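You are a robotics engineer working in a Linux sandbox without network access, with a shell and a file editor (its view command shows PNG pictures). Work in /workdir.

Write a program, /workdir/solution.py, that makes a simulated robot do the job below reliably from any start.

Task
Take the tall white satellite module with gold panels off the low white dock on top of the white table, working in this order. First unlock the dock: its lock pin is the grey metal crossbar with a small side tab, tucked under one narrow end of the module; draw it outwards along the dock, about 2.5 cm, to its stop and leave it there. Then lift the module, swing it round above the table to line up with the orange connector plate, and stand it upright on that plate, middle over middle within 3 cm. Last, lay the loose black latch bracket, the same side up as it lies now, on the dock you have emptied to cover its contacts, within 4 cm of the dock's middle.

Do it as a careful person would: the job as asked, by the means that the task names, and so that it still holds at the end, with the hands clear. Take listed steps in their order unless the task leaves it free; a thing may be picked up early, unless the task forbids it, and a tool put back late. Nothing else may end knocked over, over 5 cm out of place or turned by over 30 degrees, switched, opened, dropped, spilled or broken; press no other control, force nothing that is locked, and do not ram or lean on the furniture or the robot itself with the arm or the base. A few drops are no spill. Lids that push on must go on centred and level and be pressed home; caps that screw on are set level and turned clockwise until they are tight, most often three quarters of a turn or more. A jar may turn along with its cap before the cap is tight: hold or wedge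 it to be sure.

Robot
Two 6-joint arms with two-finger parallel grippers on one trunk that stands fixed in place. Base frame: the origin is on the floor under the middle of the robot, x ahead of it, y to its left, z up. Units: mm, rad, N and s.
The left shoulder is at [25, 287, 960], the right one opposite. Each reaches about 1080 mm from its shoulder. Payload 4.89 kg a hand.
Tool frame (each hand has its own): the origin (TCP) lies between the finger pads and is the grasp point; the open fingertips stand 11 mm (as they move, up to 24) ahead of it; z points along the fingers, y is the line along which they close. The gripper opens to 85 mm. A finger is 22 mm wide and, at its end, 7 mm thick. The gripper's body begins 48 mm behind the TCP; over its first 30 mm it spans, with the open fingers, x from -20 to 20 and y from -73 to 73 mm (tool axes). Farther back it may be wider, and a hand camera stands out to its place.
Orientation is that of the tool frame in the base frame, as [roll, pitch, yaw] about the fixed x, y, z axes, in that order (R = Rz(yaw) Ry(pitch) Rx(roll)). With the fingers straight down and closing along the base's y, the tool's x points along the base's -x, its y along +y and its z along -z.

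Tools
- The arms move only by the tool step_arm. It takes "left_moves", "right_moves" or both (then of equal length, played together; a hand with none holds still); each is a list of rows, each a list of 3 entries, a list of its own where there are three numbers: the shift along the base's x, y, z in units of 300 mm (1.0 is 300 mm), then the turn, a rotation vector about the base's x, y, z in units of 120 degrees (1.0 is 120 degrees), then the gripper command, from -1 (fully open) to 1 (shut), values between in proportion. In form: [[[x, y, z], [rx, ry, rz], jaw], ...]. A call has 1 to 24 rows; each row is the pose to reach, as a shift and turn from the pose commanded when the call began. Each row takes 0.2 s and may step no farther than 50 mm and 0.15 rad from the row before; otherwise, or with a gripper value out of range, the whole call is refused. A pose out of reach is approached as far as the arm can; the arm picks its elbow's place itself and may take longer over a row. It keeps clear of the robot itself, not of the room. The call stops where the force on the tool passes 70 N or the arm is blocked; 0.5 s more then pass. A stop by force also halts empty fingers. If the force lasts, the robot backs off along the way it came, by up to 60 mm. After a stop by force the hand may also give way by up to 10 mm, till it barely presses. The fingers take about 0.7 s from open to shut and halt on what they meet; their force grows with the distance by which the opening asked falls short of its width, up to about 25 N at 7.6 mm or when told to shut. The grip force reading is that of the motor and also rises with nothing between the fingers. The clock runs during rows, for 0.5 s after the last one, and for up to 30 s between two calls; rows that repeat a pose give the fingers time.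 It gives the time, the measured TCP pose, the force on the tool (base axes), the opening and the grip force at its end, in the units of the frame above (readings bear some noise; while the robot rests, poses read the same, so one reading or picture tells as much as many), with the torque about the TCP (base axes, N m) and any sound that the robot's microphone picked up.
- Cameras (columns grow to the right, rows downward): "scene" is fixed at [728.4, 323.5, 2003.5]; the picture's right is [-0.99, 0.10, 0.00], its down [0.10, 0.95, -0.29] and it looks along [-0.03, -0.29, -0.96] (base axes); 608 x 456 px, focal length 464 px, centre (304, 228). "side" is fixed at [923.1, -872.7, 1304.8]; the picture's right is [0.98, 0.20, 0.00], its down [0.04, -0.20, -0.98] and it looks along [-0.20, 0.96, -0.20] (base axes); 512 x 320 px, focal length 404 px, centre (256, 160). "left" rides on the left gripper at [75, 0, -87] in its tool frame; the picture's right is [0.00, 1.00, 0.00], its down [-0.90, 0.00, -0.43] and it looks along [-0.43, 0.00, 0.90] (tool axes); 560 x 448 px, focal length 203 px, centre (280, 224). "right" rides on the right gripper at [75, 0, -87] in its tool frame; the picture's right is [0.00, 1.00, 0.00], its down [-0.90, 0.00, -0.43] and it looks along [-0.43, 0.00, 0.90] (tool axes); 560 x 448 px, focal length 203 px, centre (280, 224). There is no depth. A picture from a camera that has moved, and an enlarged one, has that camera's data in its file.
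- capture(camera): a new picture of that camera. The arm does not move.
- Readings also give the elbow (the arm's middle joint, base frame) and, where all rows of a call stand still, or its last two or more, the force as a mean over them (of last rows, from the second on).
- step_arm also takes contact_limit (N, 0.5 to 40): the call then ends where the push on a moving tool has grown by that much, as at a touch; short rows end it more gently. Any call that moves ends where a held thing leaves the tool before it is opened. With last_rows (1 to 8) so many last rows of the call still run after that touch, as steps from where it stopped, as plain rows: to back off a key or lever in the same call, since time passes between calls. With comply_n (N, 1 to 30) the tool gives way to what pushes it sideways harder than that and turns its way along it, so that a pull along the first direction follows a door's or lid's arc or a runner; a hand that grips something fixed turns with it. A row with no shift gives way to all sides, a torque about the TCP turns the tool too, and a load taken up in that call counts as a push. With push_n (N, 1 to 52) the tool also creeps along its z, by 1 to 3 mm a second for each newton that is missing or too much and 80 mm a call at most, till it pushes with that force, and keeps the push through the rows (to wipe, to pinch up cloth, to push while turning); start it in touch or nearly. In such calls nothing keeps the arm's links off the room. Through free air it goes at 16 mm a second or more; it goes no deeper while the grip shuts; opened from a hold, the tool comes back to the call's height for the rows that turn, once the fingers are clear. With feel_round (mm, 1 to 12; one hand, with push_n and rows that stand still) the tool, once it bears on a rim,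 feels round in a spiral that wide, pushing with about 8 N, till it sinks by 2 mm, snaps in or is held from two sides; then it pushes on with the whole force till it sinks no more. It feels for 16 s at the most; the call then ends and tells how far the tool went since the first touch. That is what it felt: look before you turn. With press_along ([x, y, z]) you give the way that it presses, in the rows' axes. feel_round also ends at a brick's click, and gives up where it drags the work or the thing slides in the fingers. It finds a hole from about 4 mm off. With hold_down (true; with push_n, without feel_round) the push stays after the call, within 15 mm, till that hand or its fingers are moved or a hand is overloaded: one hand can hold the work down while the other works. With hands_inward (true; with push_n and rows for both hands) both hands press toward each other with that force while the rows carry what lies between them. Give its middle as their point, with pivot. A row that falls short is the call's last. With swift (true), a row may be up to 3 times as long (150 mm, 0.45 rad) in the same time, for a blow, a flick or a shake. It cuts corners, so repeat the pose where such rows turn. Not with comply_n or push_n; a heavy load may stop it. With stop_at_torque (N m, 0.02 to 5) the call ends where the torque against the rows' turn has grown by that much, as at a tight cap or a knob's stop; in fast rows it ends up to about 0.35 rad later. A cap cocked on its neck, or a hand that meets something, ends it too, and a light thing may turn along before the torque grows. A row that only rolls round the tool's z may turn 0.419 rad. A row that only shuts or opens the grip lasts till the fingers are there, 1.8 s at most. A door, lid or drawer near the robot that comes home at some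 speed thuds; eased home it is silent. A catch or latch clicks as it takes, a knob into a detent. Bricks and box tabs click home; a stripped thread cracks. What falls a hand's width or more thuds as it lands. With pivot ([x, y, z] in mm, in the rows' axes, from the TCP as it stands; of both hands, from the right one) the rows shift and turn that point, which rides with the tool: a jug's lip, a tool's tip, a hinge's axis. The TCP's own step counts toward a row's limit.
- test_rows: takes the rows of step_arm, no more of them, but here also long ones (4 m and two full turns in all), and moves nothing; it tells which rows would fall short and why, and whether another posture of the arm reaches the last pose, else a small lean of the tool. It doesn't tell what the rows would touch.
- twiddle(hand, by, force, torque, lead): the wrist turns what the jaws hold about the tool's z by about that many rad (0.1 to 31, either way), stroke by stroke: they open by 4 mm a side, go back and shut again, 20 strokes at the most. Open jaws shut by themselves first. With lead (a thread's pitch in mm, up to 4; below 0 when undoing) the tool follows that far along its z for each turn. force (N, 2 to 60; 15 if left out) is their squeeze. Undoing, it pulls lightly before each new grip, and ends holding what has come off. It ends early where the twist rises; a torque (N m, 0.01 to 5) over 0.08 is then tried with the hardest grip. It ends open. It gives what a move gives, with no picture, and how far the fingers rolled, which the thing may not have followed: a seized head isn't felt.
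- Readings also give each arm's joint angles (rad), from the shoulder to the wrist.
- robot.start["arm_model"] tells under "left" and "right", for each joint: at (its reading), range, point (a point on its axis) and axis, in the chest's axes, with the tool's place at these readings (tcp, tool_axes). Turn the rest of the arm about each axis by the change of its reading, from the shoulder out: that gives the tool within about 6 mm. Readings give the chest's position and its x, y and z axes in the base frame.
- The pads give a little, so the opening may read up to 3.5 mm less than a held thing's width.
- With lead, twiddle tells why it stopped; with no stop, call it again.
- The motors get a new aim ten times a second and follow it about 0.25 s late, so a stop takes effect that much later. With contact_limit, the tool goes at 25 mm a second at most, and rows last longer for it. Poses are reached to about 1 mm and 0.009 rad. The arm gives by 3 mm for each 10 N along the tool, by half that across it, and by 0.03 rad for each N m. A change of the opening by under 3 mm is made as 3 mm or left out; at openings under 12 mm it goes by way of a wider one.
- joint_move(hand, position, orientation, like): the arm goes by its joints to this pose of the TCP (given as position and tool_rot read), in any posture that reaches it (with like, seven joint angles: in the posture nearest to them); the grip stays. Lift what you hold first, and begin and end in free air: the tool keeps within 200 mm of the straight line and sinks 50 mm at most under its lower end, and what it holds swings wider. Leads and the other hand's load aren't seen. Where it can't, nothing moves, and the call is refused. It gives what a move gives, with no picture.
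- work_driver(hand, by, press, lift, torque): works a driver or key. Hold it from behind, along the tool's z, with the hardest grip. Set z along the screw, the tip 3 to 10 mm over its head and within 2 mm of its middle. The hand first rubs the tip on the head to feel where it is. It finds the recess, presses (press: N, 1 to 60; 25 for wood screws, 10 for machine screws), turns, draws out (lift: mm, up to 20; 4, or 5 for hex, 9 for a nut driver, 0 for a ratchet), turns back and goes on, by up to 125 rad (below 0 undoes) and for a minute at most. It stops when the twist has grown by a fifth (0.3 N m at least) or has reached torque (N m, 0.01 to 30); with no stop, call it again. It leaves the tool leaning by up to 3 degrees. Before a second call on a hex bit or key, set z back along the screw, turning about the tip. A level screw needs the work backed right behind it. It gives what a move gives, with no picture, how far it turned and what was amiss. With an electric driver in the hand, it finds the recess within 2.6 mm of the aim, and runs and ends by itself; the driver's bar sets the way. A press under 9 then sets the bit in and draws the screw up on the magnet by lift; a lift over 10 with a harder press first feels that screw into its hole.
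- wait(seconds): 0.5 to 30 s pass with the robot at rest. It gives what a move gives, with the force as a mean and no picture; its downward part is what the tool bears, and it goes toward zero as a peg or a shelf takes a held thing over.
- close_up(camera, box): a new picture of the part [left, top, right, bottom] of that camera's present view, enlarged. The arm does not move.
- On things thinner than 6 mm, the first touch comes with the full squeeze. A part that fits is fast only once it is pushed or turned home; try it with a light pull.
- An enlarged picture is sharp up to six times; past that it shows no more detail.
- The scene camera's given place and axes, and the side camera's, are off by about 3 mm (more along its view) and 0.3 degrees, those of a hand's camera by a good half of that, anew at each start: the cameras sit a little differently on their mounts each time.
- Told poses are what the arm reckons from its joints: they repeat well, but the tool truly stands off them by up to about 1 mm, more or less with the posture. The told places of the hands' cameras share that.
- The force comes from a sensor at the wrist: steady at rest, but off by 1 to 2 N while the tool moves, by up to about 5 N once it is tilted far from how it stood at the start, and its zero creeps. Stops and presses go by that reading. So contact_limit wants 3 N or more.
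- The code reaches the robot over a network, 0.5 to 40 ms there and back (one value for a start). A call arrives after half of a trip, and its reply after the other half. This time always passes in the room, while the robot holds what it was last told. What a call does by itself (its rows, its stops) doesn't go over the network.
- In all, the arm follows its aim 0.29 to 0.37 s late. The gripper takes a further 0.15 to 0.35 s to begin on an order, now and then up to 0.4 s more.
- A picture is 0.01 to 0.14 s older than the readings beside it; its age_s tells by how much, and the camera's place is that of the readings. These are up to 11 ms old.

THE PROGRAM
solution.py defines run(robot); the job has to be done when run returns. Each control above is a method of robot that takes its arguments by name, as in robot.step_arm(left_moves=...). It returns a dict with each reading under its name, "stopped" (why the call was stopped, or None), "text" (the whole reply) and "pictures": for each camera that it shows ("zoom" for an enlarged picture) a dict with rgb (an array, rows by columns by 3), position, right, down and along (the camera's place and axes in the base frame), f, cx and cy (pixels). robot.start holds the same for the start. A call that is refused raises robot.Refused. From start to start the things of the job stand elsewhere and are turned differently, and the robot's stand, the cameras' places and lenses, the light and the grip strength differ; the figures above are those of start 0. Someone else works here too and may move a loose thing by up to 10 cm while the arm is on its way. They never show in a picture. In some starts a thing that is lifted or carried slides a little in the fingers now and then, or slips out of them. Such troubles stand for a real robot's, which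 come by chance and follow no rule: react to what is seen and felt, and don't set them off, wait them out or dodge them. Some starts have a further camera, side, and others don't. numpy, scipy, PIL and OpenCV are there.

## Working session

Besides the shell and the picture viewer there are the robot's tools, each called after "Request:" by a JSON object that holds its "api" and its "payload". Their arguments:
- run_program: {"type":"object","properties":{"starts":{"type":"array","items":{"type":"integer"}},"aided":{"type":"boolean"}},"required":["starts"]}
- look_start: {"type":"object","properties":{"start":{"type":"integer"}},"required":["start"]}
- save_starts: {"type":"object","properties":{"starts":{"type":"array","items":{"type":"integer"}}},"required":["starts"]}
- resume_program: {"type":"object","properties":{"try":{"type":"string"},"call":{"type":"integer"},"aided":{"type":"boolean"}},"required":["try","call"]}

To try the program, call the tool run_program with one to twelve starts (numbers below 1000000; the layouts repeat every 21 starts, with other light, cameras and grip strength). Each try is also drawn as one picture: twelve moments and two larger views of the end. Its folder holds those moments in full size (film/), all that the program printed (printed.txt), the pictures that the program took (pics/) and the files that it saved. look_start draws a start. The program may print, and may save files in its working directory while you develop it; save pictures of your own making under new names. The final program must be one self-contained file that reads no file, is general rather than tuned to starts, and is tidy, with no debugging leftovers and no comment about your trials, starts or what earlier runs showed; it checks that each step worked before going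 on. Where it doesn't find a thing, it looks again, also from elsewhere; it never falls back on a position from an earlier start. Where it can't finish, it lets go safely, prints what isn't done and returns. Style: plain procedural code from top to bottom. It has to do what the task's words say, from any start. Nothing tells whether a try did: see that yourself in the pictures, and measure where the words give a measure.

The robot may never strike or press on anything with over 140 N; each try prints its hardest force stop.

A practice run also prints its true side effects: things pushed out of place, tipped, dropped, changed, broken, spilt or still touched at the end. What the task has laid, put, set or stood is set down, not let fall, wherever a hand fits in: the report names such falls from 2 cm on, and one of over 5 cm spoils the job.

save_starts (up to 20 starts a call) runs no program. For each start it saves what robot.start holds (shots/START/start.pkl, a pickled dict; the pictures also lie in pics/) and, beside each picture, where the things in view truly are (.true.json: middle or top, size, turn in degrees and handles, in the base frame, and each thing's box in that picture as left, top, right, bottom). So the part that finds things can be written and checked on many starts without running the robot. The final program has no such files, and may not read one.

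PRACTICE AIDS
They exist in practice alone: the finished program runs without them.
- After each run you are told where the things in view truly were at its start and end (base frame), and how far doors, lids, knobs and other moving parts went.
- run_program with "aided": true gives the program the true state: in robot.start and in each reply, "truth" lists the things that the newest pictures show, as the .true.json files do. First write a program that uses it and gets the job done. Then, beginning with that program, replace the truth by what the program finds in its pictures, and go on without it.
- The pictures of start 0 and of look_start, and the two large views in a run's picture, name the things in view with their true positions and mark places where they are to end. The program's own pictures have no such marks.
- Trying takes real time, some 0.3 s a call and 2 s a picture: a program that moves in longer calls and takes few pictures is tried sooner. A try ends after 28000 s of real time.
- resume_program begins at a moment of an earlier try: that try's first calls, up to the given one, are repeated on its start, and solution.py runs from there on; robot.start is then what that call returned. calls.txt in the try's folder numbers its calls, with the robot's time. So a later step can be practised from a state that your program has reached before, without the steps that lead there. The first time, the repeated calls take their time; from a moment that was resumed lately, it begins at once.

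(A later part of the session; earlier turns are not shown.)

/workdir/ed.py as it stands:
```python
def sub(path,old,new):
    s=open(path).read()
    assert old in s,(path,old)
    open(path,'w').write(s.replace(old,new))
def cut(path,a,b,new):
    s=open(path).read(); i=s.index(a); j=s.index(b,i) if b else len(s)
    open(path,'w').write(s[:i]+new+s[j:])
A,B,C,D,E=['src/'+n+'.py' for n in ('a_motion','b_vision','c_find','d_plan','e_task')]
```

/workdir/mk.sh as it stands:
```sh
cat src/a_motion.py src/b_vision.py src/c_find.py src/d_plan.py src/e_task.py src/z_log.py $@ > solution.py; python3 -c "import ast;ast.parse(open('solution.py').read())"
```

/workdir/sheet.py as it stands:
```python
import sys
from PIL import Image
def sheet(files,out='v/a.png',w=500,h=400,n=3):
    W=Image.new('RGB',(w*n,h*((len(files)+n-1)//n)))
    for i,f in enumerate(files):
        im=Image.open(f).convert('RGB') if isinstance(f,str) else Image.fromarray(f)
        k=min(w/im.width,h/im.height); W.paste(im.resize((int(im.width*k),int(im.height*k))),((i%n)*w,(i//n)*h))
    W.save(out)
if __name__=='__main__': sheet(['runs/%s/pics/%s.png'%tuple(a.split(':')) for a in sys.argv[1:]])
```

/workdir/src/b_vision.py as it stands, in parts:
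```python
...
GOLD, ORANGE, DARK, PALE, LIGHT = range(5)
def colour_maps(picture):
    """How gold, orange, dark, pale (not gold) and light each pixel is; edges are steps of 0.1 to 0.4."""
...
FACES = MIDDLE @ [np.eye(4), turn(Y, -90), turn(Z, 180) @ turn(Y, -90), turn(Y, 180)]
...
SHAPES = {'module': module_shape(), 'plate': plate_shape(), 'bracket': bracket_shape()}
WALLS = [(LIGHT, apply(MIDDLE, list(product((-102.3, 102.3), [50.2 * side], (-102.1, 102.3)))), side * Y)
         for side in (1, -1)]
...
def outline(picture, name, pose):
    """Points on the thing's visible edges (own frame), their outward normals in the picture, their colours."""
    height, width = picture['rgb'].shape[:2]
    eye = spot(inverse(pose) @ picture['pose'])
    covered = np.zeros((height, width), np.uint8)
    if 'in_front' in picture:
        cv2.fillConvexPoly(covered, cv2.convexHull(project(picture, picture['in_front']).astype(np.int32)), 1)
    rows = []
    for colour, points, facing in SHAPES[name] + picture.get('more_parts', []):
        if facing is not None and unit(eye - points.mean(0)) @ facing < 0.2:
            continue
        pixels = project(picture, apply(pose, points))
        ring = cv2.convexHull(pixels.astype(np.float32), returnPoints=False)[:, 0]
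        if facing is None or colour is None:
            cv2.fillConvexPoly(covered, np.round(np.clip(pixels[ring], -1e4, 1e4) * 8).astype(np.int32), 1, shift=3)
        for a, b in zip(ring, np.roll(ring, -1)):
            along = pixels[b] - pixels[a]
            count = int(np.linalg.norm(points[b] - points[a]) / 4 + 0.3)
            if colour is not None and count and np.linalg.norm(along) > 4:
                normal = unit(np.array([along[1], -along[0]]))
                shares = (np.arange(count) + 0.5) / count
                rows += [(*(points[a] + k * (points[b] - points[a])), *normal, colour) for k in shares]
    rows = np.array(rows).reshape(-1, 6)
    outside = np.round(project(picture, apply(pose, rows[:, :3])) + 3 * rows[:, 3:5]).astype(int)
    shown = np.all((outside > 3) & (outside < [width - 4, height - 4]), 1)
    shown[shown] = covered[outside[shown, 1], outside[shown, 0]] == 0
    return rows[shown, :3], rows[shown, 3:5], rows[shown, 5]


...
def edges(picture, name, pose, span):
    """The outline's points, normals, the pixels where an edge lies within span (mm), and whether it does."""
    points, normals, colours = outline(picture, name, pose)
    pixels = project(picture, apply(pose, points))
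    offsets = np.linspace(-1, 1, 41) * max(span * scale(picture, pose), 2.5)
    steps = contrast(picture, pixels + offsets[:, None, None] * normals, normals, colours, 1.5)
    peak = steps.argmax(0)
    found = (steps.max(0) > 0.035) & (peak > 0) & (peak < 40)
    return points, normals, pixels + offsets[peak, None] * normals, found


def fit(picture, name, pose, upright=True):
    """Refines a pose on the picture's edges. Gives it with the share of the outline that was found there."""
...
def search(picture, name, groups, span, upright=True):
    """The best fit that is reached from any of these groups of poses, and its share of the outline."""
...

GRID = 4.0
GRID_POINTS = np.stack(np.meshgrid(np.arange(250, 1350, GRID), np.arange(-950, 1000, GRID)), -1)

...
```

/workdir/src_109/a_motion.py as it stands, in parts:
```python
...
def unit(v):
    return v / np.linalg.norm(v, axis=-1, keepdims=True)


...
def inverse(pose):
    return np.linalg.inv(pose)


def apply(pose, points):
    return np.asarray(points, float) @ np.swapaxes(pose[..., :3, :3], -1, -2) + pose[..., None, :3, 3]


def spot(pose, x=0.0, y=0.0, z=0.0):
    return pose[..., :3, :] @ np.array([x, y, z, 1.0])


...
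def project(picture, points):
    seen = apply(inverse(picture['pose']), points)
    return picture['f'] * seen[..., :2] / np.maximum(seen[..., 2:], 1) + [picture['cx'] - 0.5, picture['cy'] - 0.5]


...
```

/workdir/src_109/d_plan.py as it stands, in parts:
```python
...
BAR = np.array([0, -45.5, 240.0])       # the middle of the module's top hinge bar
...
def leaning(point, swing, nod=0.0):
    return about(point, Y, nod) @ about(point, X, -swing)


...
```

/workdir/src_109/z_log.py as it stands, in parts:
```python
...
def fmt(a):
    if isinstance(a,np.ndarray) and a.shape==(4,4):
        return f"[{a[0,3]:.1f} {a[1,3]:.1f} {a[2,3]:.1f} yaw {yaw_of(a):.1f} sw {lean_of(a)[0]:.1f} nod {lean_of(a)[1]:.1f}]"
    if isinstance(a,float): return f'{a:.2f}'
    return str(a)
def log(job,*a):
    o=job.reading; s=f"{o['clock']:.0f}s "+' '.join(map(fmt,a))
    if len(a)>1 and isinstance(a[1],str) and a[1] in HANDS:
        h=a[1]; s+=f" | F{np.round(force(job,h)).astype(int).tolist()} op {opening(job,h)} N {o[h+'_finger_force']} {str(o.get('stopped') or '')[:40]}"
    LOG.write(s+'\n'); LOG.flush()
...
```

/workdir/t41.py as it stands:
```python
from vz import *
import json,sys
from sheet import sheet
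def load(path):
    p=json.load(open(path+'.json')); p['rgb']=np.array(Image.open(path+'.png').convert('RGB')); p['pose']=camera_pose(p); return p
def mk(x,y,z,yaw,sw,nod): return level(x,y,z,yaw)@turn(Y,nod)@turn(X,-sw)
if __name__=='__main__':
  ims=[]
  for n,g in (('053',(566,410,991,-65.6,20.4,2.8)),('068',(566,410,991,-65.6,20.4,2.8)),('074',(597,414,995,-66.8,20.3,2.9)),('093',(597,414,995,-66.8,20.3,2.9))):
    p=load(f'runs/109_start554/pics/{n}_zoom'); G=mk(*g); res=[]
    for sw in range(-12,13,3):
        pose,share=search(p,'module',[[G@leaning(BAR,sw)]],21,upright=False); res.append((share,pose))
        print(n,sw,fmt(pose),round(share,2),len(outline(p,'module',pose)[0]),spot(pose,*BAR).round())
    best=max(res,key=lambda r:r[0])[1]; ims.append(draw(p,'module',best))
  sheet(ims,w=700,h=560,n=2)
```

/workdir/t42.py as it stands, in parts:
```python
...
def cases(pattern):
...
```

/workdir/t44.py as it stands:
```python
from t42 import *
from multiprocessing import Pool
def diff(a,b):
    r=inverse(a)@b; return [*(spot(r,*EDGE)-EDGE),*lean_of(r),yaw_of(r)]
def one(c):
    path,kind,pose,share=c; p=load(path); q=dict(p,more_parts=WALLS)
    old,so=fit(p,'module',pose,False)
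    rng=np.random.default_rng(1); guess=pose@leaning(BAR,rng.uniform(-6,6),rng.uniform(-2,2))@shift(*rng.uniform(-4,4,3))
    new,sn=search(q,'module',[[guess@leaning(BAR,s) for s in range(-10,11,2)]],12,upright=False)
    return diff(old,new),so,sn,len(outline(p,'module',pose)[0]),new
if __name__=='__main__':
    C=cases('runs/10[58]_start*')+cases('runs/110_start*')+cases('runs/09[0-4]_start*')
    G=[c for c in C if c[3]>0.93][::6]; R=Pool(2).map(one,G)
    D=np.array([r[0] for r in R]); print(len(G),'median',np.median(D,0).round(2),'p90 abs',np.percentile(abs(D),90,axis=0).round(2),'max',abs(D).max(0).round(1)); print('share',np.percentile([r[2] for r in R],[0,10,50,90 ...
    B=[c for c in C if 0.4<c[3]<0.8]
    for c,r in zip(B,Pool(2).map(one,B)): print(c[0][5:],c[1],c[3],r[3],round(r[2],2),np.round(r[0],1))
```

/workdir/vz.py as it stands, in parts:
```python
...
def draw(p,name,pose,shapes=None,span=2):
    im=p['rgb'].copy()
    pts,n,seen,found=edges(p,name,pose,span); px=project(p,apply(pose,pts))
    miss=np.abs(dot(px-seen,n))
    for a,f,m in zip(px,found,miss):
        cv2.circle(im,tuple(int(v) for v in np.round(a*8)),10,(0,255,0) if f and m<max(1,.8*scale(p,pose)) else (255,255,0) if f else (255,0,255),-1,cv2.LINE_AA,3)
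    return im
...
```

```bash
cd /workdir; cat > t45.py <<'E'
from t42 import *
C=[c for c in cases('runs/10[58]_start*')+cases('runs/110_start*')+cases('runs/09[0-4]_start*') if c[3]>0.93][::2]
offs=np.arange(-7,4.1,0.25); R={}
for path,kind,pose,share in C:
    p=load(path); pose,_=fit(p,'module',pose,False)
    for k,face in enumerate(pose@FACES):
        eye=spot(inverse(face)@p['pose']); side=np.sign(eye[1])
        if abs(unit(eye)[1])<0.4: continue
        slope=(eye[2]-102)/(abs(eye[1])-50)
        for part,xs in (('mid',np.r_[-50:-14:4,15:51:4]),('barrel',np.r_[-76:-56:3,57:77:3]),('outer',np.r_[-94:-81:3,82:95:3])):
            P=np.array([[(x,50.2*side,105+o) for x in xs] for o in offs]); px=project(p,apply(face,P))
            v=np.median(ndimage.map_coordinates(colour_maps(p)[DARK],[px[...,1],px[...,0]],order=1,mode='nearest'),1)
            d=v[10:]-v[:-10]; j=d.argmax(); R.setdefault((k,part,int(side)),[]).append((offs[j]+1.25,d[j],slope))
for key in sorted(R):
    a=np.array(R[key]); a=a[a[:,1]>0.02]
    if len(a)<10: continue
    c=np.polyfit(a[:,2],a[:,0],1); res=a[:,0]-np.polyval(c,a[:,2]); g=abs(res)<1.2; c=np.polyfit(a[g,2],a[g,0],1); res=a[:,0]-np.polyval(c,a[:,2])
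    print(key,len(a),'/',len(R[key]),'off',np.percentile(a[:,0],[10,50,90]),'slope rng',np.percentile(a[:,2],[10,90]).round(2),'fit',c.round(2),'res',np.percentile(abs(res),[50,90]).round(2),'step',np.round(np.percentile(a[:,1],[10,50]),3))
from sheet import sheet
ims=[]
for path,kind,pose,share in [C[5],C[40],C[77],C[120]]:
    p=load(path); pose,_=fit(p,'module',pose,False); ims.append(draw(dict(p,more_parts=WALLS),'module',pose))
sheet(ims,w=800,h=640,n=2)
E
time python3 t45.py
```

```text
(0, 'barrel', -1) 206 / 206 off [-0.375  1.25   1.75 ] slope rng [-0.12  0.16] fit [6.08 0.42] res [0.24 0.81] step [0.061 0.099]
(0, 'mid', -1) 206 / 206 off [-3.   -2.75 -2.25] slope rng [-0.12  0.16] fit [-0.56 -2.64] res [0.21 0.54] step [0.097 0.127]
(0, 'outer', -1) 181 / 206 off [-3.    0.5   2.75] slope rng [-0.12  0.16] fit [2.58 0.44] res [1.94 3.58] step [0.024 0.044]
(1, 'barrel', -1) 194 / 206 off [-3.   -2.25 -0.75] slope rng [-0.68 -0.08] fit [ 0.77 -2.  ] res [0.46 1.44] step [0.048 0.075]
(1, 'mid', -1) 206 / 206 off [-3.   -2.75 -2.25] slope rng [-0.75 -0.08] fit [ 0.16 -2.67] res [0.22 0.53] step [0.102 0.198]
(1, 'outer', -1) 161 / 206 off [-3.25 -1.75 -0.25] slope rng [-1.03 -0.07] fit [ 0.37 -1.53] res [0.65 2.11] step [0.026 0.054]
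(2, 'barrel', 1) 206 / 206 off [-3.   -2.75 -2.25] slope rng [-0.47  0.12] fit [ 0.09 -2.71] res [0.24 0.51] step [0.108 0.195]
(2, 'mid', 1) 202 / 206 off [-2.75  -2.    -1.525] slope rng [-0.35  0.12] fit [ 0.44 -1.99] res [0.36 1.52] step [0.063 0.127]
(2, 'outer', 1) 176 / 206 off [-3.25  -1.875 -0.25 ] slope rng [-0.34  0.86] fit [-0.26 -1.74] res [0.6  2.09] step [0.031 0.061]
(3, 'barrel', -1) 204 / 206 off [-3.75  -3.375 -2.5  ] slope rng [-0.89 -0.44] fit [-0.02 -3.35] res [0.41 0.84] step [0.061 0.183]
(3, 'mid', -1) 206 / 206 off [-4.    -3.375 -2.75 ] slope rng [-0.88 -0.44] fit [ 0.08 -3.3 ] res [0.36 0.64] step [0.134 0.18 ]
(3, 'outer', -1) 196 / 206 off [-4.    -3.5   -2.625] slope rng [-0.95 -0.48] fit [-0.15 -3.55] res [0.32 0.93] step [0.04 0.13]
real	0m15.575s
user	0m14.341s
sys	0m1.220s
```

View /workdir/v/a.png

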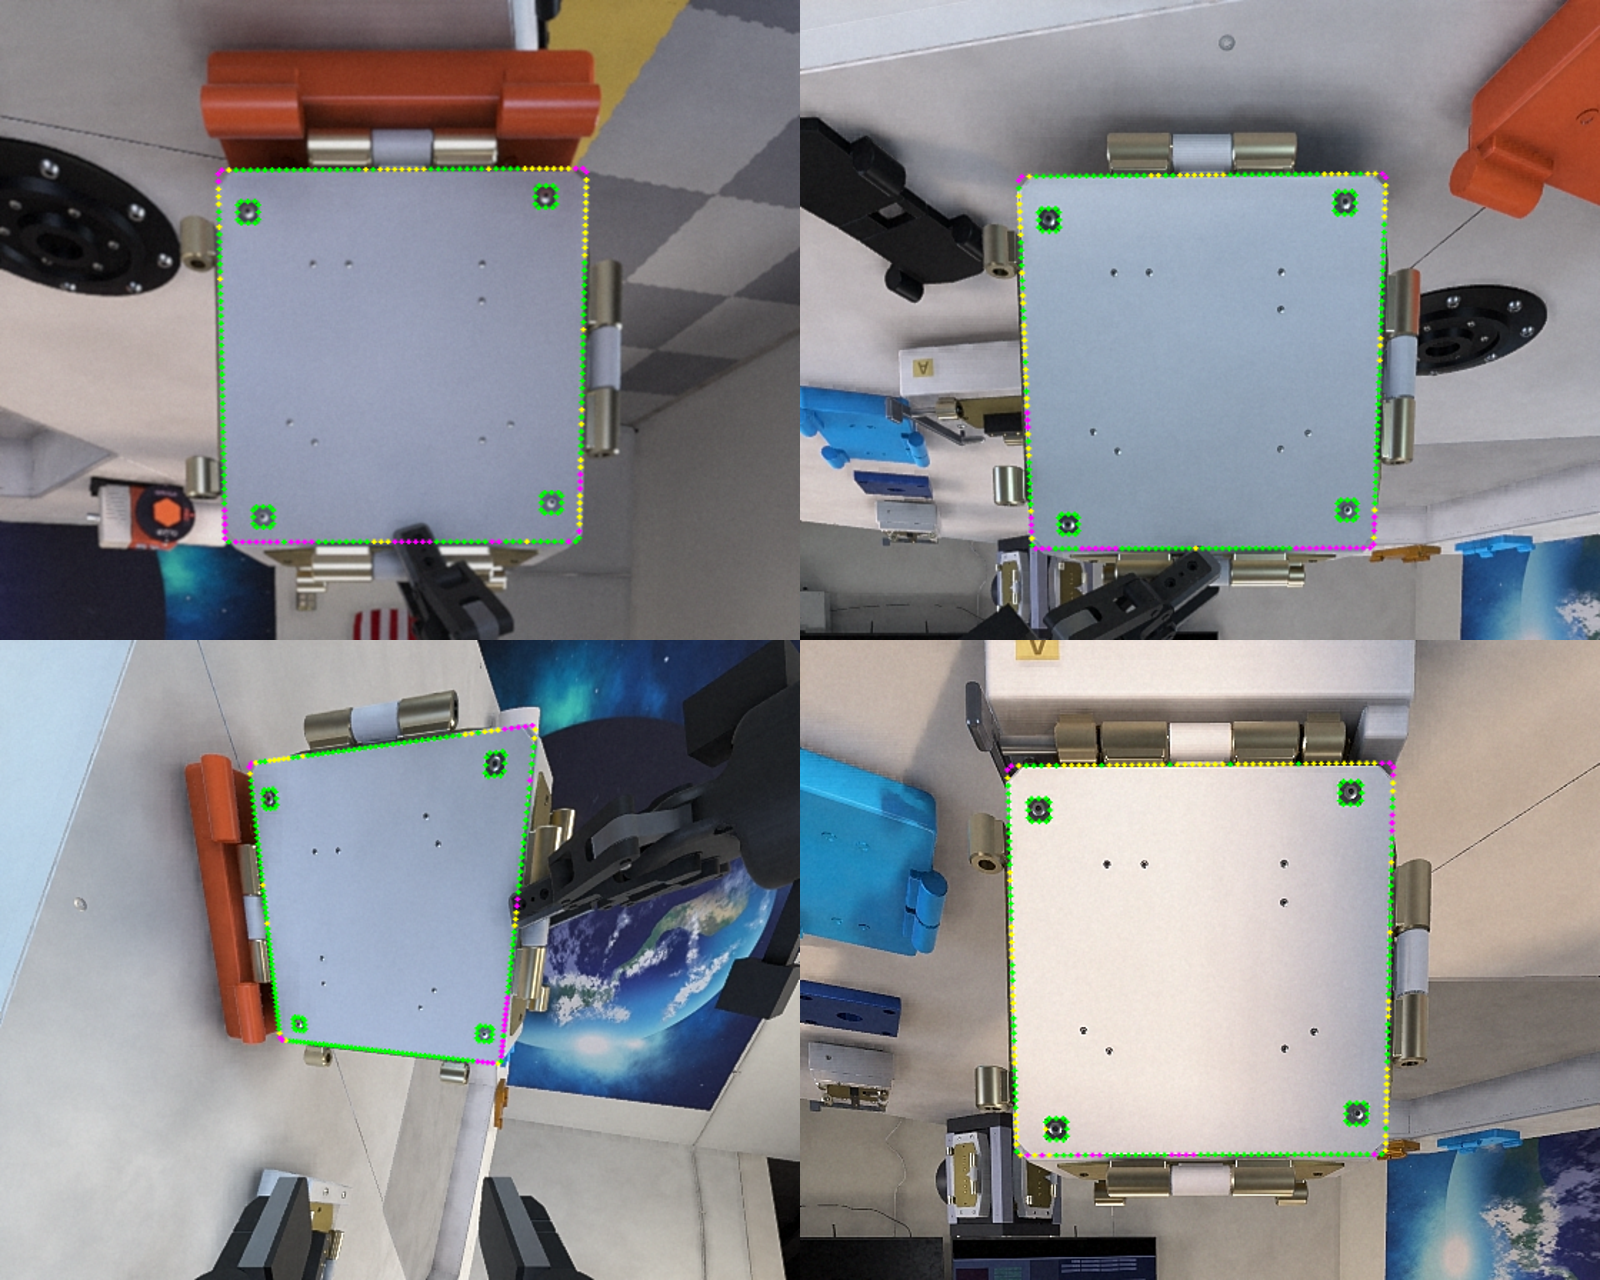

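```bash
cd /workdir; cat > /tmp/e.py <<'E'
import sys; sys.path.insert(0,'/workdir')
from ed import *
sub(B,"(-102.3, 102.3), [50.2 * side], (-102.1, 102.3)","(-102.4, 102.4), [50.2 * side], (-101.6, 102.3)")
sub(B,"""                shares = (np.arange(count) + 0.5) / count
""","""                shares = [k for k in (np.arange(count) + 0.5) / count if colour != LIGHT or 0.25 < k < 0.75]
""")
E
python3 /tmp/e.py; sh mk.sh; python3 t44.py | cut -c1-120 | awk 'NR<3 || /554|477|545|508|547|464/'; cat > t46.py <<'E'
from t41 import *
from sheet import sheet
ims=[]
for n in '053 068 070 074 076 078 082 084 086 088 091 093 096 099 102 104 107 109 111'.split():
    p=load(f'runs/109_start554/pics/{n}_zoom'); G=mk(600,414,990,-66.5,12,0)
    if n in('053','068'): G=mk(597,410,995,-66.5,12,0)
    if n in ('109','111'): continue
    q=dict(p,more_parts=WALLS)
    groups=[[G@leaning(BAR,s,nod) for s in range(-10,23,2)] for nod in (0,-3,3,-6,6)]
    t=time.time() if 0 else 0
    a,sa=search(p,'module',groups,12,upright=False); b,sb=search(q,'module',groups,12,upright=False)
    print(n,fmt(a),round(sa,2),fmt(b),round(sb,2))
    if n in ('053','068','074','093'): ims.append(draw(q,'module',b))
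sheet(ims,w=600,h=480,n=2)
E
time python3 t46.py
```

```text
72 median [ 0.1   0.2   0.73 -0.36  0.02 -0.01] p90 abs [1.17 1.05 1.83 0.8  0.19 0.57] max [ 7.9 14.2  6.2  4.5  0.7  1
share [0.57 0.84 0.92 0.97]
108_start545/pics/053_zoom watch 0.59 166 0.68 [-0.2 -0.1 -0.1  0.1  0.   0.2]
108_start545/pics/055_zoom watch 0.71 156 0.51 [-4.1 -9.3 -0.1  3.4  1.6  0.1]
108_start545/pics/059_zoom watch 0.73 154 0.49 [-3.1 -9.5 -0.7  3.9  1.3  0. ]
108_start545/pics/063_zoom watch 0.71 152 0.52 [-3.5 -8.8  0.6  3.2  1.1  0.3]
108_start545/pics/071_zoom inspect 0.67 157 0.76 [ 0.1  0.5 -0.2 -0.1  0.   0. ]
108_start545/pics/109_zoom inspect 0.58 48 0.89 [ 1.1 -0.6  0.4 -0.1 -0.1 -0.5]
108_start545/pics/109_zoom inspect 0.58 48 0.89 [ 1.1 -0.6  0.4 -0.1 -0.1 -0.5]
108_start547/pics/051_zoom watch 0.71 150 0.78 [ 0.3 -0.3 -0.4  0.3 -0.1 -0.1]
108_start547/pics/058_zoom watch 0.78 153 0.81 [ 0.6 -0.4 -0.4  0.2 -0.1 -0.2]
108_start547/pics/061_zoom watch 0.78 152 0.9 [ 0.9 -0.7 -0.1  0.1 -0.1 -0.3]
110_start554/pics/054_zoom watch 0.46 48 0.43 [-13.2  -7.1   3.5   2.8  -0.2  10. ]
110_start554/pics/069_zoom watch 0.77 48 0.79 [ 1.6  2.5  2.2 -1.5 -0.3  0.3]
110_start554/pics/072_zoom watch 0.75 48 0.84 [ 1.   4.7  3.  -2.  -0.2  0.6]
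110_start554/pics/074_zoom watch 0.77 48 0.84 [ 1.1  3.7  2.7 -1.9 -0.3  0.6]
110_start554/pics/076_zoom watch 0.77 48 0.83 [ 1.3  3.3  2.5 -1.7 -0.2  0.3]
110_start554/pics/081_zoom watch 0.75 48 0.83 [ 0.3 -5.3 -1.6  0.9 -0.1  0.8]
092_start464/pics/051_zoom watch 0.75 48 0.86 [ 0.1  0.5 -0.7  0.2  0.1 -0. ]
092_start464/pics/053_zoom watch 0.75 48 0.86 [ 0.2  0.6 -1.4  0.4  0.1 -0. ]
092_start464/pics/057_zoom watch 0.77 48 0.86 [ 0.4  0.6 -2.3  0.9  0.1 -0. ]
092_start464/pics/088_zoom watch 0.77 48 0.83 [-0.1 -0.6 -0.2  0.2  0.   0. ]
092_start464/pics/091_zoom watch 0.77 48 0.53 [ -7.8 -15.1  -3.4   5.7   1.9   2.7]
092_start464/pics/094_zoom watch 0.77 48 0.86 [ 0.4 -0.6 -1.   0.5 -0.1 -0.2]
092_start464/pics/096_zoom watch 0.77 48 0.88 [ 0.3 -1.1 -1.   0.7 -0.1 -0.1]
092_start464/pics/100_zoom watch 0.77 48 0.88 [ 1.3 -1.1 -1.2  0.8 -0.2 -0.6]
092_start464/pics/102_zoom watch 0.77 48 0.85 [ 0.5 -1.4 -0.4  0.5 -0.1 -0.2]
092_start464/pics/106_zoom watch 0.79 48 0.84 [ 0.3 -0.5  0.1  0.  -0.1 -0.1]
092_start464/pics/116_zoom inspect 0.73 155 0.75 [ 0.1 -0.3  0.1 -0.  -0.   0. ]
092_start477/pics/062_zoom inspect 0.56 48 0.32 [ 0.5  3.2  4.   2.5  1.1 -1.6]
092_start477/pics/062_zoom inspect 0.44 48 0.24 [-9.3  5.  -0.6  0.   2.2  0.5]
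092_start477/pics/071_zoom inspect 0.58 48 0.31 [  1.7 -23.1   1.7   7.2   0.6  -2. ]
092_start477/pics/071_zoom inspect 0.58 48 0.31 [  1.7 -23.1   1.7   7.2   0.6  -2. ]
093_start508/pics/060_zoom inspect 0.54 122 0.77 [-0.7 -0.2 -0.1  0.1  0.1  0.3]
093_start508/pics/073_zoom inspect 0.59 124 0.76 [ 0.5 -5.1 -1.5  0.3  0.5 -2.3]
093_start508/pics/073_zoom inspect 0.5 133 0.41 [-3.8  1.1  1.3  0.4  1.1 -1.1]
053 [597.3 408.6 997.7 yaw -64.5 sw 11.8 nod -0.6] 0.54 [599.5 406.3 997.2 yaw -65.5 sw 12.0 nod -1.0] 0.72
068 [596.8 403.0 997.8 yaw -66.5 sw 12.3 nod -1.7] 0.54 [593.2 400.3 997.7 yaw -66.0 sw 14.1 nod -1.6] 0.72
070 [597.3 415.1 989.9 yaw -66.3 sw 13.7 nod -1.4] 0.54 [598.5 411.8 989.4 yaw -66.9 sw 14.0 nod -1.8] 0.68
074 [603.5 414.4 988.6 yaw -68.6 sw 12.7 nod -1.9] 0.73 [598.6 410.8 988.9 yaw -67.1 sw 14.0 nod -1.8] 0.74
076 [586.7 413.0 991.1 yaw -63.2 sw 13.9 nod 0.5] 0.46 [588.0 408.4 988.9 yaw -65.4 sw 14.6 nod -1.6] 0.78
078 [597.6 412.1 989.4 yaw -65.7 sw 13.7 nod -1.6] 0.83 [592.8 408.6 989.9 yaw -65.2 sw 15.3 nod -1.6] 0.82
082 [598.9 410.9 989.3 yaw -65.8 sw 14.1 nod -1.9] 0.94 [596.7 408.8 989.8 yaw -65.7 sw 14.3 nod -1.9] 0.86
084 [585.0 409.9 991.3 yaw -67.5 sw 19.1 nod -2.3] 0.62 [592.6 413.0 991.2 yaw -65.7 sw 14.6 nod -2.0] 0.74
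086 [579.8 409.6 989.1 yaw -67.5 sw 19.5 nod -2.3] 0.58 [588.1 413.0 989.0 yaw -65.6 sw 14.6 nod -1.9] 0.72
088 [591.7 421.9 993.0 yaw -62.1 sw 14.0 nod -1.5] 0.81 [587.9 418.1 993.7 yaw -61.7 sw 15.1 nod -1.6] 0.8
091 [592.7 416.9 990.6 yaw -64.3 sw 13.9 nod -1.0] 0.58 [593.7 413.8 989.8 yaw -65.7 sw 14.6 nod -1.5] 0.68
093 [595.5 415.6 988.2 yaw -67.2 sw 14.1 nod -1.2] 0.54 [597.3 413.7 988.1 yaw -66.9 sw 13.7 nod -1.0] 0.66
096 [595.5 415.7 988.5 yaw -66.9 sw 14.1 nod -1.1] 0.54 [597.3 413.0 988.2 yaw -67.1 sw 13.9 nod -1.3] 0.63
099 [599.5 409.8 988.3 yaw -67.0 sw 13.7 nod -1.1] 0.54 [599.3 406.7 988.1 yaw -67.3 sw 14.4 nod -1.3] 0.68
102 [596.2 408.4 987.5 yaw -66.9 sw 14.7 nod -1.3] 0.54 [599.9 406.8 987.1 yaw -67.5 sw 13.8 nod -1.5] 0.69
104 [603.7 421.0 989.2 yaw -69.4 sw 12.1 nod -1.7] 0.73 [595.4 415.2 989.6 yaw -66.7 sw 14.4 nod -1.6] 0.68
107 [592.5 417.6 989.0 yaw -67.2 sw 13.7 nod -1.8] 0.77 [589.4 414.9 989.6 yaw -65.7 sw 14.3 nod -1.7] 0.78
real	0m24.845s
user	0m24.848s
sys	0m0.113s
```

```bash
cd /workdir; cat > /tmp/e.py <<'E'
import sys; sys.path.insert(0,'/workdir')
from ed import *
sub(B,"SHAPES[name] + picture.get('more_parts', []):","SHAPES[name] + WALLS * ('glare' in picture):")
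sub(B,"found = (steps.max(0) > 0.035) &","found = (steps.max(0) > (0.012 if 'glare' in picture else 0.035)) &")
sub(B,"""                shares = [k for k in (np.arange(count) + 0.5) / count if colour != LIGHT or 0.25 < k < 0.75]
""","""                shares = [k for k in (np.arange(count) + 0.5) / count if colour != LIGHT or 0.25 < k < 0.75]
""")
sub(B,"""WALLS = [""","""
# The middle of each side of a wall shows against the dark seam of a hinge, even where glare pales the markers.
WALLS = [""")
sub(B,'''GRID = 4.0
''','''def close_fit(picture, groups, span):
    """The best fit of the module in a close picture, with the help of its walls if markers are missing."""
    pose, share = search(picture, 'module', groups, span, upright=False)
    if share < 0.85:
        helped, better = search(dict(picture, glare=True), 'module', [[pose], *groups], span, upright=False)
        if better > 0.65:
            return helped, max(share, 0.65)
    return pose, share


GRID = 4.0
''')
E
python3 /tmp/e.py; sh mk.sh; sed -i 's/dict(p,more_parts=WALLS)/dict(p,glare=True)/' t44.py t46.py; python3 t46.py
cat > t47.py <<'E'
from t44 import *
def two(c):
    path,kind,pose,share=c; p=load(path)
    groups=[[pose@leaning(BAR,s,nod) for s in range(-10,11,2)] for nod in (0,-3,3,-6,6)]
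    a,sa=search(p,'module',groups,12,upright=False); b,sb=search(dict(p,glare=True),'module',[[a],*groups],12,upright=False)
    return diff(a,b),sa,sb,len(outline(p,'module',pose)[0]),b
if __name__=='__main__':
    C=cases('runs/10[58]_start*')+cases('runs/110_start*')+cases('runs/09[0-4]_start*')
    B=[c for c in C if c[3]<0.85]
    for c,r in zip(B,Pool(2).map(two,B)): print(c[0][5:].replace('_start',' ').replace('/pics/',' ')[:-5],c[1][0],c[3],r[3],round(r[1],2),round(r[2],2),np.round(r[0],1).tolist())
E
time python3 t47.py > /tmp/o.txt; wc -l /tmp/o.txt; python3 - <<'E'
import re
for l in open('/tmp/o.txt'):
    v=eval(l[l.index('['):]); f=l.split()
    if max(map(abs,v[:3]))>2.5 or float(f[7])<0.75: print(l.strip())
E
```

```text
053 [597.3 408.6 997.7 yaw -64.5 sw 11.8 nod -0.6] 0.54 [598.5 406.1 997.3 yaw -65.8 sw 12.6 nod -0.9] 0.81
068 [596.8 403.0 997.8 yaw -66.5 sw 12.3 nod -1.7] 0.54 [594.1 400.4 997.6 yaw -66.0 sw 13.8 nod -1.7] 0.8
070 [597.3 415.1 989.9 yaw -66.3 sw 13.7 nod -1.4] 0.54 [598.5 411.8 989.4 yaw -66.9 sw 14.0 nod -1.8] 0.78
074 [603.5 414.4 988.6 yaw -68.6 sw 12.7 nod -1.9] 0.73 [598.1 410.8 988.9 yaw -67.2 sw 14.2 nod -1.8] 0.79
076 [586.7 413.0 991.1 yaw -63.2 sw 13.9 nod 0.5] 0.46 [588.0 408.5 988.9 yaw -65.4 sw 14.6 nod -1.5] 0.84
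078 [597.6 412.1 989.4 yaw -65.7 sw 13.7 nod -1.6] 0.83 [592.7 408.6 989.9 yaw -65.3 sw 15.4 nod -1.6] 0.86
082 [598.9 410.9 989.3 yaw -65.8 sw 14.1 nod -1.9] 0.94 [596.7 408.8 989.8 yaw -65.7 sw 14.3 nod -1.9] 0.87
084 [585.0 409.9 991.3 yaw -67.5 sw 19.1 nod -2.3] 0.62 [592.0 412.8 991.2 yaw -65.8 sw 14.8 nod -2.1] 0.84
086 [579.8 409.6 989.1 yaw -67.5 sw 19.5 nod -2.3] 0.58 [588.6 413.3 989.0 yaw -65.7 sw 14.4 nod -1.9] 0.85
088 [591.7 421.9 993.0 yaw -62.1 sw 14.0 nod -1.5] 0.81 [588.6 418.9 993.5 yaw -61.5 sw 14.7 nod -1.4] 0.85
091 [592.7 416.9 990.6 yaw -64.3 sw 13.9 nod -1.0] 0.58 [594.3 414.1 989.8 yaw -65.6 sw 14.3 nod -1.5] 0.74
093 [595.5 415.6 988.2 yaw -67.2 sw 14.1 nod -1.2] 0.54 [597.5 413.6 988.1 yaw -67.0 sw 13.6 nod -1.2] 0.76
096 [595.5 415.7 988.5 yaw -66.9 sw 14.1 nod -1.1] 0.54 [596.9 412.7 988.2 yaw -67.1 sw 14.1 nod -1.4] 0.76
099 [599.5 409.8 988.3 yaw -67.0 sw 13.7 nod -1.1] 0.54 [599.8 406.7 988.0 yaw -67.5 sw 14.1 nod -1.4] 0.78
102 [596.2 408.4 987.5 yaw -66.9 sw 14.7 nod -1.3] 0.54 [599.8 406.8 987.1 yaw -67.4 sw 13.9 nod -1.5] 0.8
104 [603.7 421.0 989.2 yaw -69.4 sw 12.1 nod -1.7] 0.73 [597.1 418.0 989.5 yaw -69.2 sw 14.1 nod -1.8] 0.78
107 [592.5 417.6 989.0 yaw -67.2 sw 13.7 nod -1.8] 0.77 [589.2 414.9 989.6 yaw -65.8 sw 14.4 nod -1.7] 0.8
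100 /tmp/o.txt
105 531 101 i 0.75 48 0.73 0.71 [-8.8, 4.7, 1.0, -0.3, 0.3, 4.6]
105 533 053 w 0.79 48 0.79 0.83 [0.3, -3.7, -3.0, 2.0, 0.2, 0.5]
105 536 066 w 0.78 116 0.82 0.84 [0.8, -0.3, 2.8, -0.4, 0.8, -0.3]
105 536 070 w 0.81 116 0.81 0.67 [0.9, -1.2, 3.7, -0.2, 1.1, -0.2]
108 544 079 i 0.0 48 0.0 0.18 [15.1, -71.8, -7.1, 14.5, -5.9, -5.4]
108 544 079 i 0.13 155 0.13 0.14 [0.4, 17.8, 18.6, -4.1, 0.9, -0.4]
108 544 105 i 0.0 48 0.0 0.14 [-9.7, -55.4, -3.0, 9.9, 1.0, -5.0]
108 544 105 i 0.15 154 0.15 0.12 [30.8, -34.4, -13.7, 14.6, -11.4, -0.8]
108 544 108 i 0.0 48 0.11 0.3 [0.1, -136.8, -16.3, 21.4, -1.5, -2.3]
108 544 108 i 0.19 161 0.18 0.2 [-21.6, -19.4, -6.1, 2.6, 1.0, 4.0]
108 545 053 w 0.59 166 0.59 0.72 [-0.3, -0.1, -0.0, 0.0, 0.0, 0.2]
108 545 234 i 0.0 48 0.25 0.15 [-23.0, 38.0, 12.4, -6.8, 1.2, 16.1]
108 545 234 i 0.12 154 0.29 0.16 [19.3, -7.9, 4.6, 1.9, -2.0, 1.3]
108 545 255 i 0.0 48 0.23 0.17 [-4.4, -5.3, -3.4, 1.9, 0.4, 2.7]
108 545 255 i 0.11 155 0.31 0.15 [-7.6, -4.7, 1.4, 2.6, -0.3, 2.5]
110 554 054 w 0.46 48 0.46 0.51 [19.4, 33.5, 21.1, -13.8, -2.3, -2.0]
110 554 069 w 0.77 48 0.77 0.81 [1.6, 2.6, 2.3, -1.6, -0.3, 0.4]
110 554 072 w 0.75 48 0.75 0.86 [0.9, 4.9, 3.2, -2.2, -0.2, 0.7]
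110 554 074 w 0.77 48 0.77 0.91 [1.2, 3.5, 2.6, -1.8, -0.2, 0.5]
110 554 076 w 0.77 48 0.77 0.88 [1.3, 3.4, 2.7, -1.8, -0.1, 0.2]
110 554 081 w 0.75 48 0.75 0.86 [0.1, -5.0, -1.4, 0.8, -0.1, 0.8]
110 560 056 w 0.84 155 0.84 0.73 [-0.3, -0.7, 0.1, -0.0, -0.1, 0.2]
110 560 059 w 0.82 155 0.83 0.73 [-0.7, -1.1, -0.1, 0.1, -0.1, 0.4]
092 458 066 i 0.78 147 0.77 0.73 [-0.3, -0.4, 0.9, -0.2, -0.1, 0.2]
092 477 062 i 0.56 48 0.73 0.53 [4.3, 23.0, 17.3, -3.2, -5.1, 0.7]
092 477 062 i 0.44 48 0.69 0.56 [14.0, 8.7, 7.2, -0.6, -4.9, 0.1]
092 477 071 i 0.58 48 0.79 0.51 [12.9, 21.9, 17.0, -3.1, -4.3, -0.1]
092 477 071 i 0.58 48 0.79 0.51 [12.9, 21.9, 17.0, -3.1, -4.3, -0.1]
092 479 099 w 0.79 48 0.79 0.91 [-1.2, 1.4, 4.0, -2.2, 0.4, 0.6]
093 508 060 i 0.37 120 0.38 0.4 [11.5, -60.3, -24.6, 10.6, -5.1, 5.2]
093 508 073 i 0.5 133 0.51 0.45 [-3.8, 0.9, 1.3, 0.4, 1.1, -1.2]
093 508 099 i 0.27 48 0.31 0.32 [21.0, -21.7, 6.2, 0.4, 0.3, -21.0]
093 508 099 i 0.27 48 0.29 0.27 [12.0, 16.0, -2.4, 11.3, 4.4, -8.6]
093 508 107 i 0.27 48 0.37 0.28 [0.1, 0.9, 0.1, -0.2, -0.2, 0.9]
093 508 107 i 0.25 48 0.29 0.32 [-7.0, 13.7, 9.4, 5.8, -2.1, 3.4]
093 508 119 i 0.0 48 0.0 0.2 [-28.1, -73.3, 6.2, 13.6, 3.9, -3.0]
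093 508 119 i 0.15 132 0.18 0.17 [-7.4, -4.6, 7.5, 0.3, 1.7, 0.2]
093 508 121 i 0.0 48 0.25 0.17 [19.5, -1.2, 2.8, -4.1, 1.2, 6.4]
093 508 121 i 0.12 161 0.29 0.16 [15.6, 6.3, 25.9, -8.0, -3.2, -11.1]
real	1m23.085s
user	2m38.158s
sys	0m0.784s
```

```bash
cd /workdir; python3 - <<'E'
import glob,re,collections
C=collections.Counter(); ex=[]
for d in sorted(glob.glob('runs/08[3-9]_start*')+glob.glob('runs/09[0-4]_start*')+glob.glob('runs/10[5-8]_start*')+glob.glob('runs/110_start*')):
    try: L=open(d+'/log.txt').read().split('\n')
    except: continue
    seq=''
    for l in L:
        if ' plan ' in l: g=re.search(r"\]\) (\w+)",l); seq=(g.group(1)[0] if g else '?')+':'
        if ' touch ' in l and 'early' not in l: seq+='t'
        if ' stood ' in l: seq+='s'
        if ' back ' in l or ' release ' in l:
            seq+='B' if ' back ' in l else 'R'; C[seq]+=1
            if 'B' in seq or seq.count('t')>1: ex.append(d[5:]+' '+seq)
            seq=''
print(C); print(ex)
E
```

```text
Counter({'0:tsR': 44, 'N:tsR': 40, '2:tsR': 10, 'N:R': 10, '0:R': 10, '1:R': 5, '1:tsR': 5, '2:R': 4, '0:tttsR': 3, '0:tstsR': 1, '0:B': 1})
['086_start460 0:tstsR', '092_start464 0:tttsR', '093_start514 0:tttsR', '105_start536 0:tttsR', '110_start554 0:B']
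```

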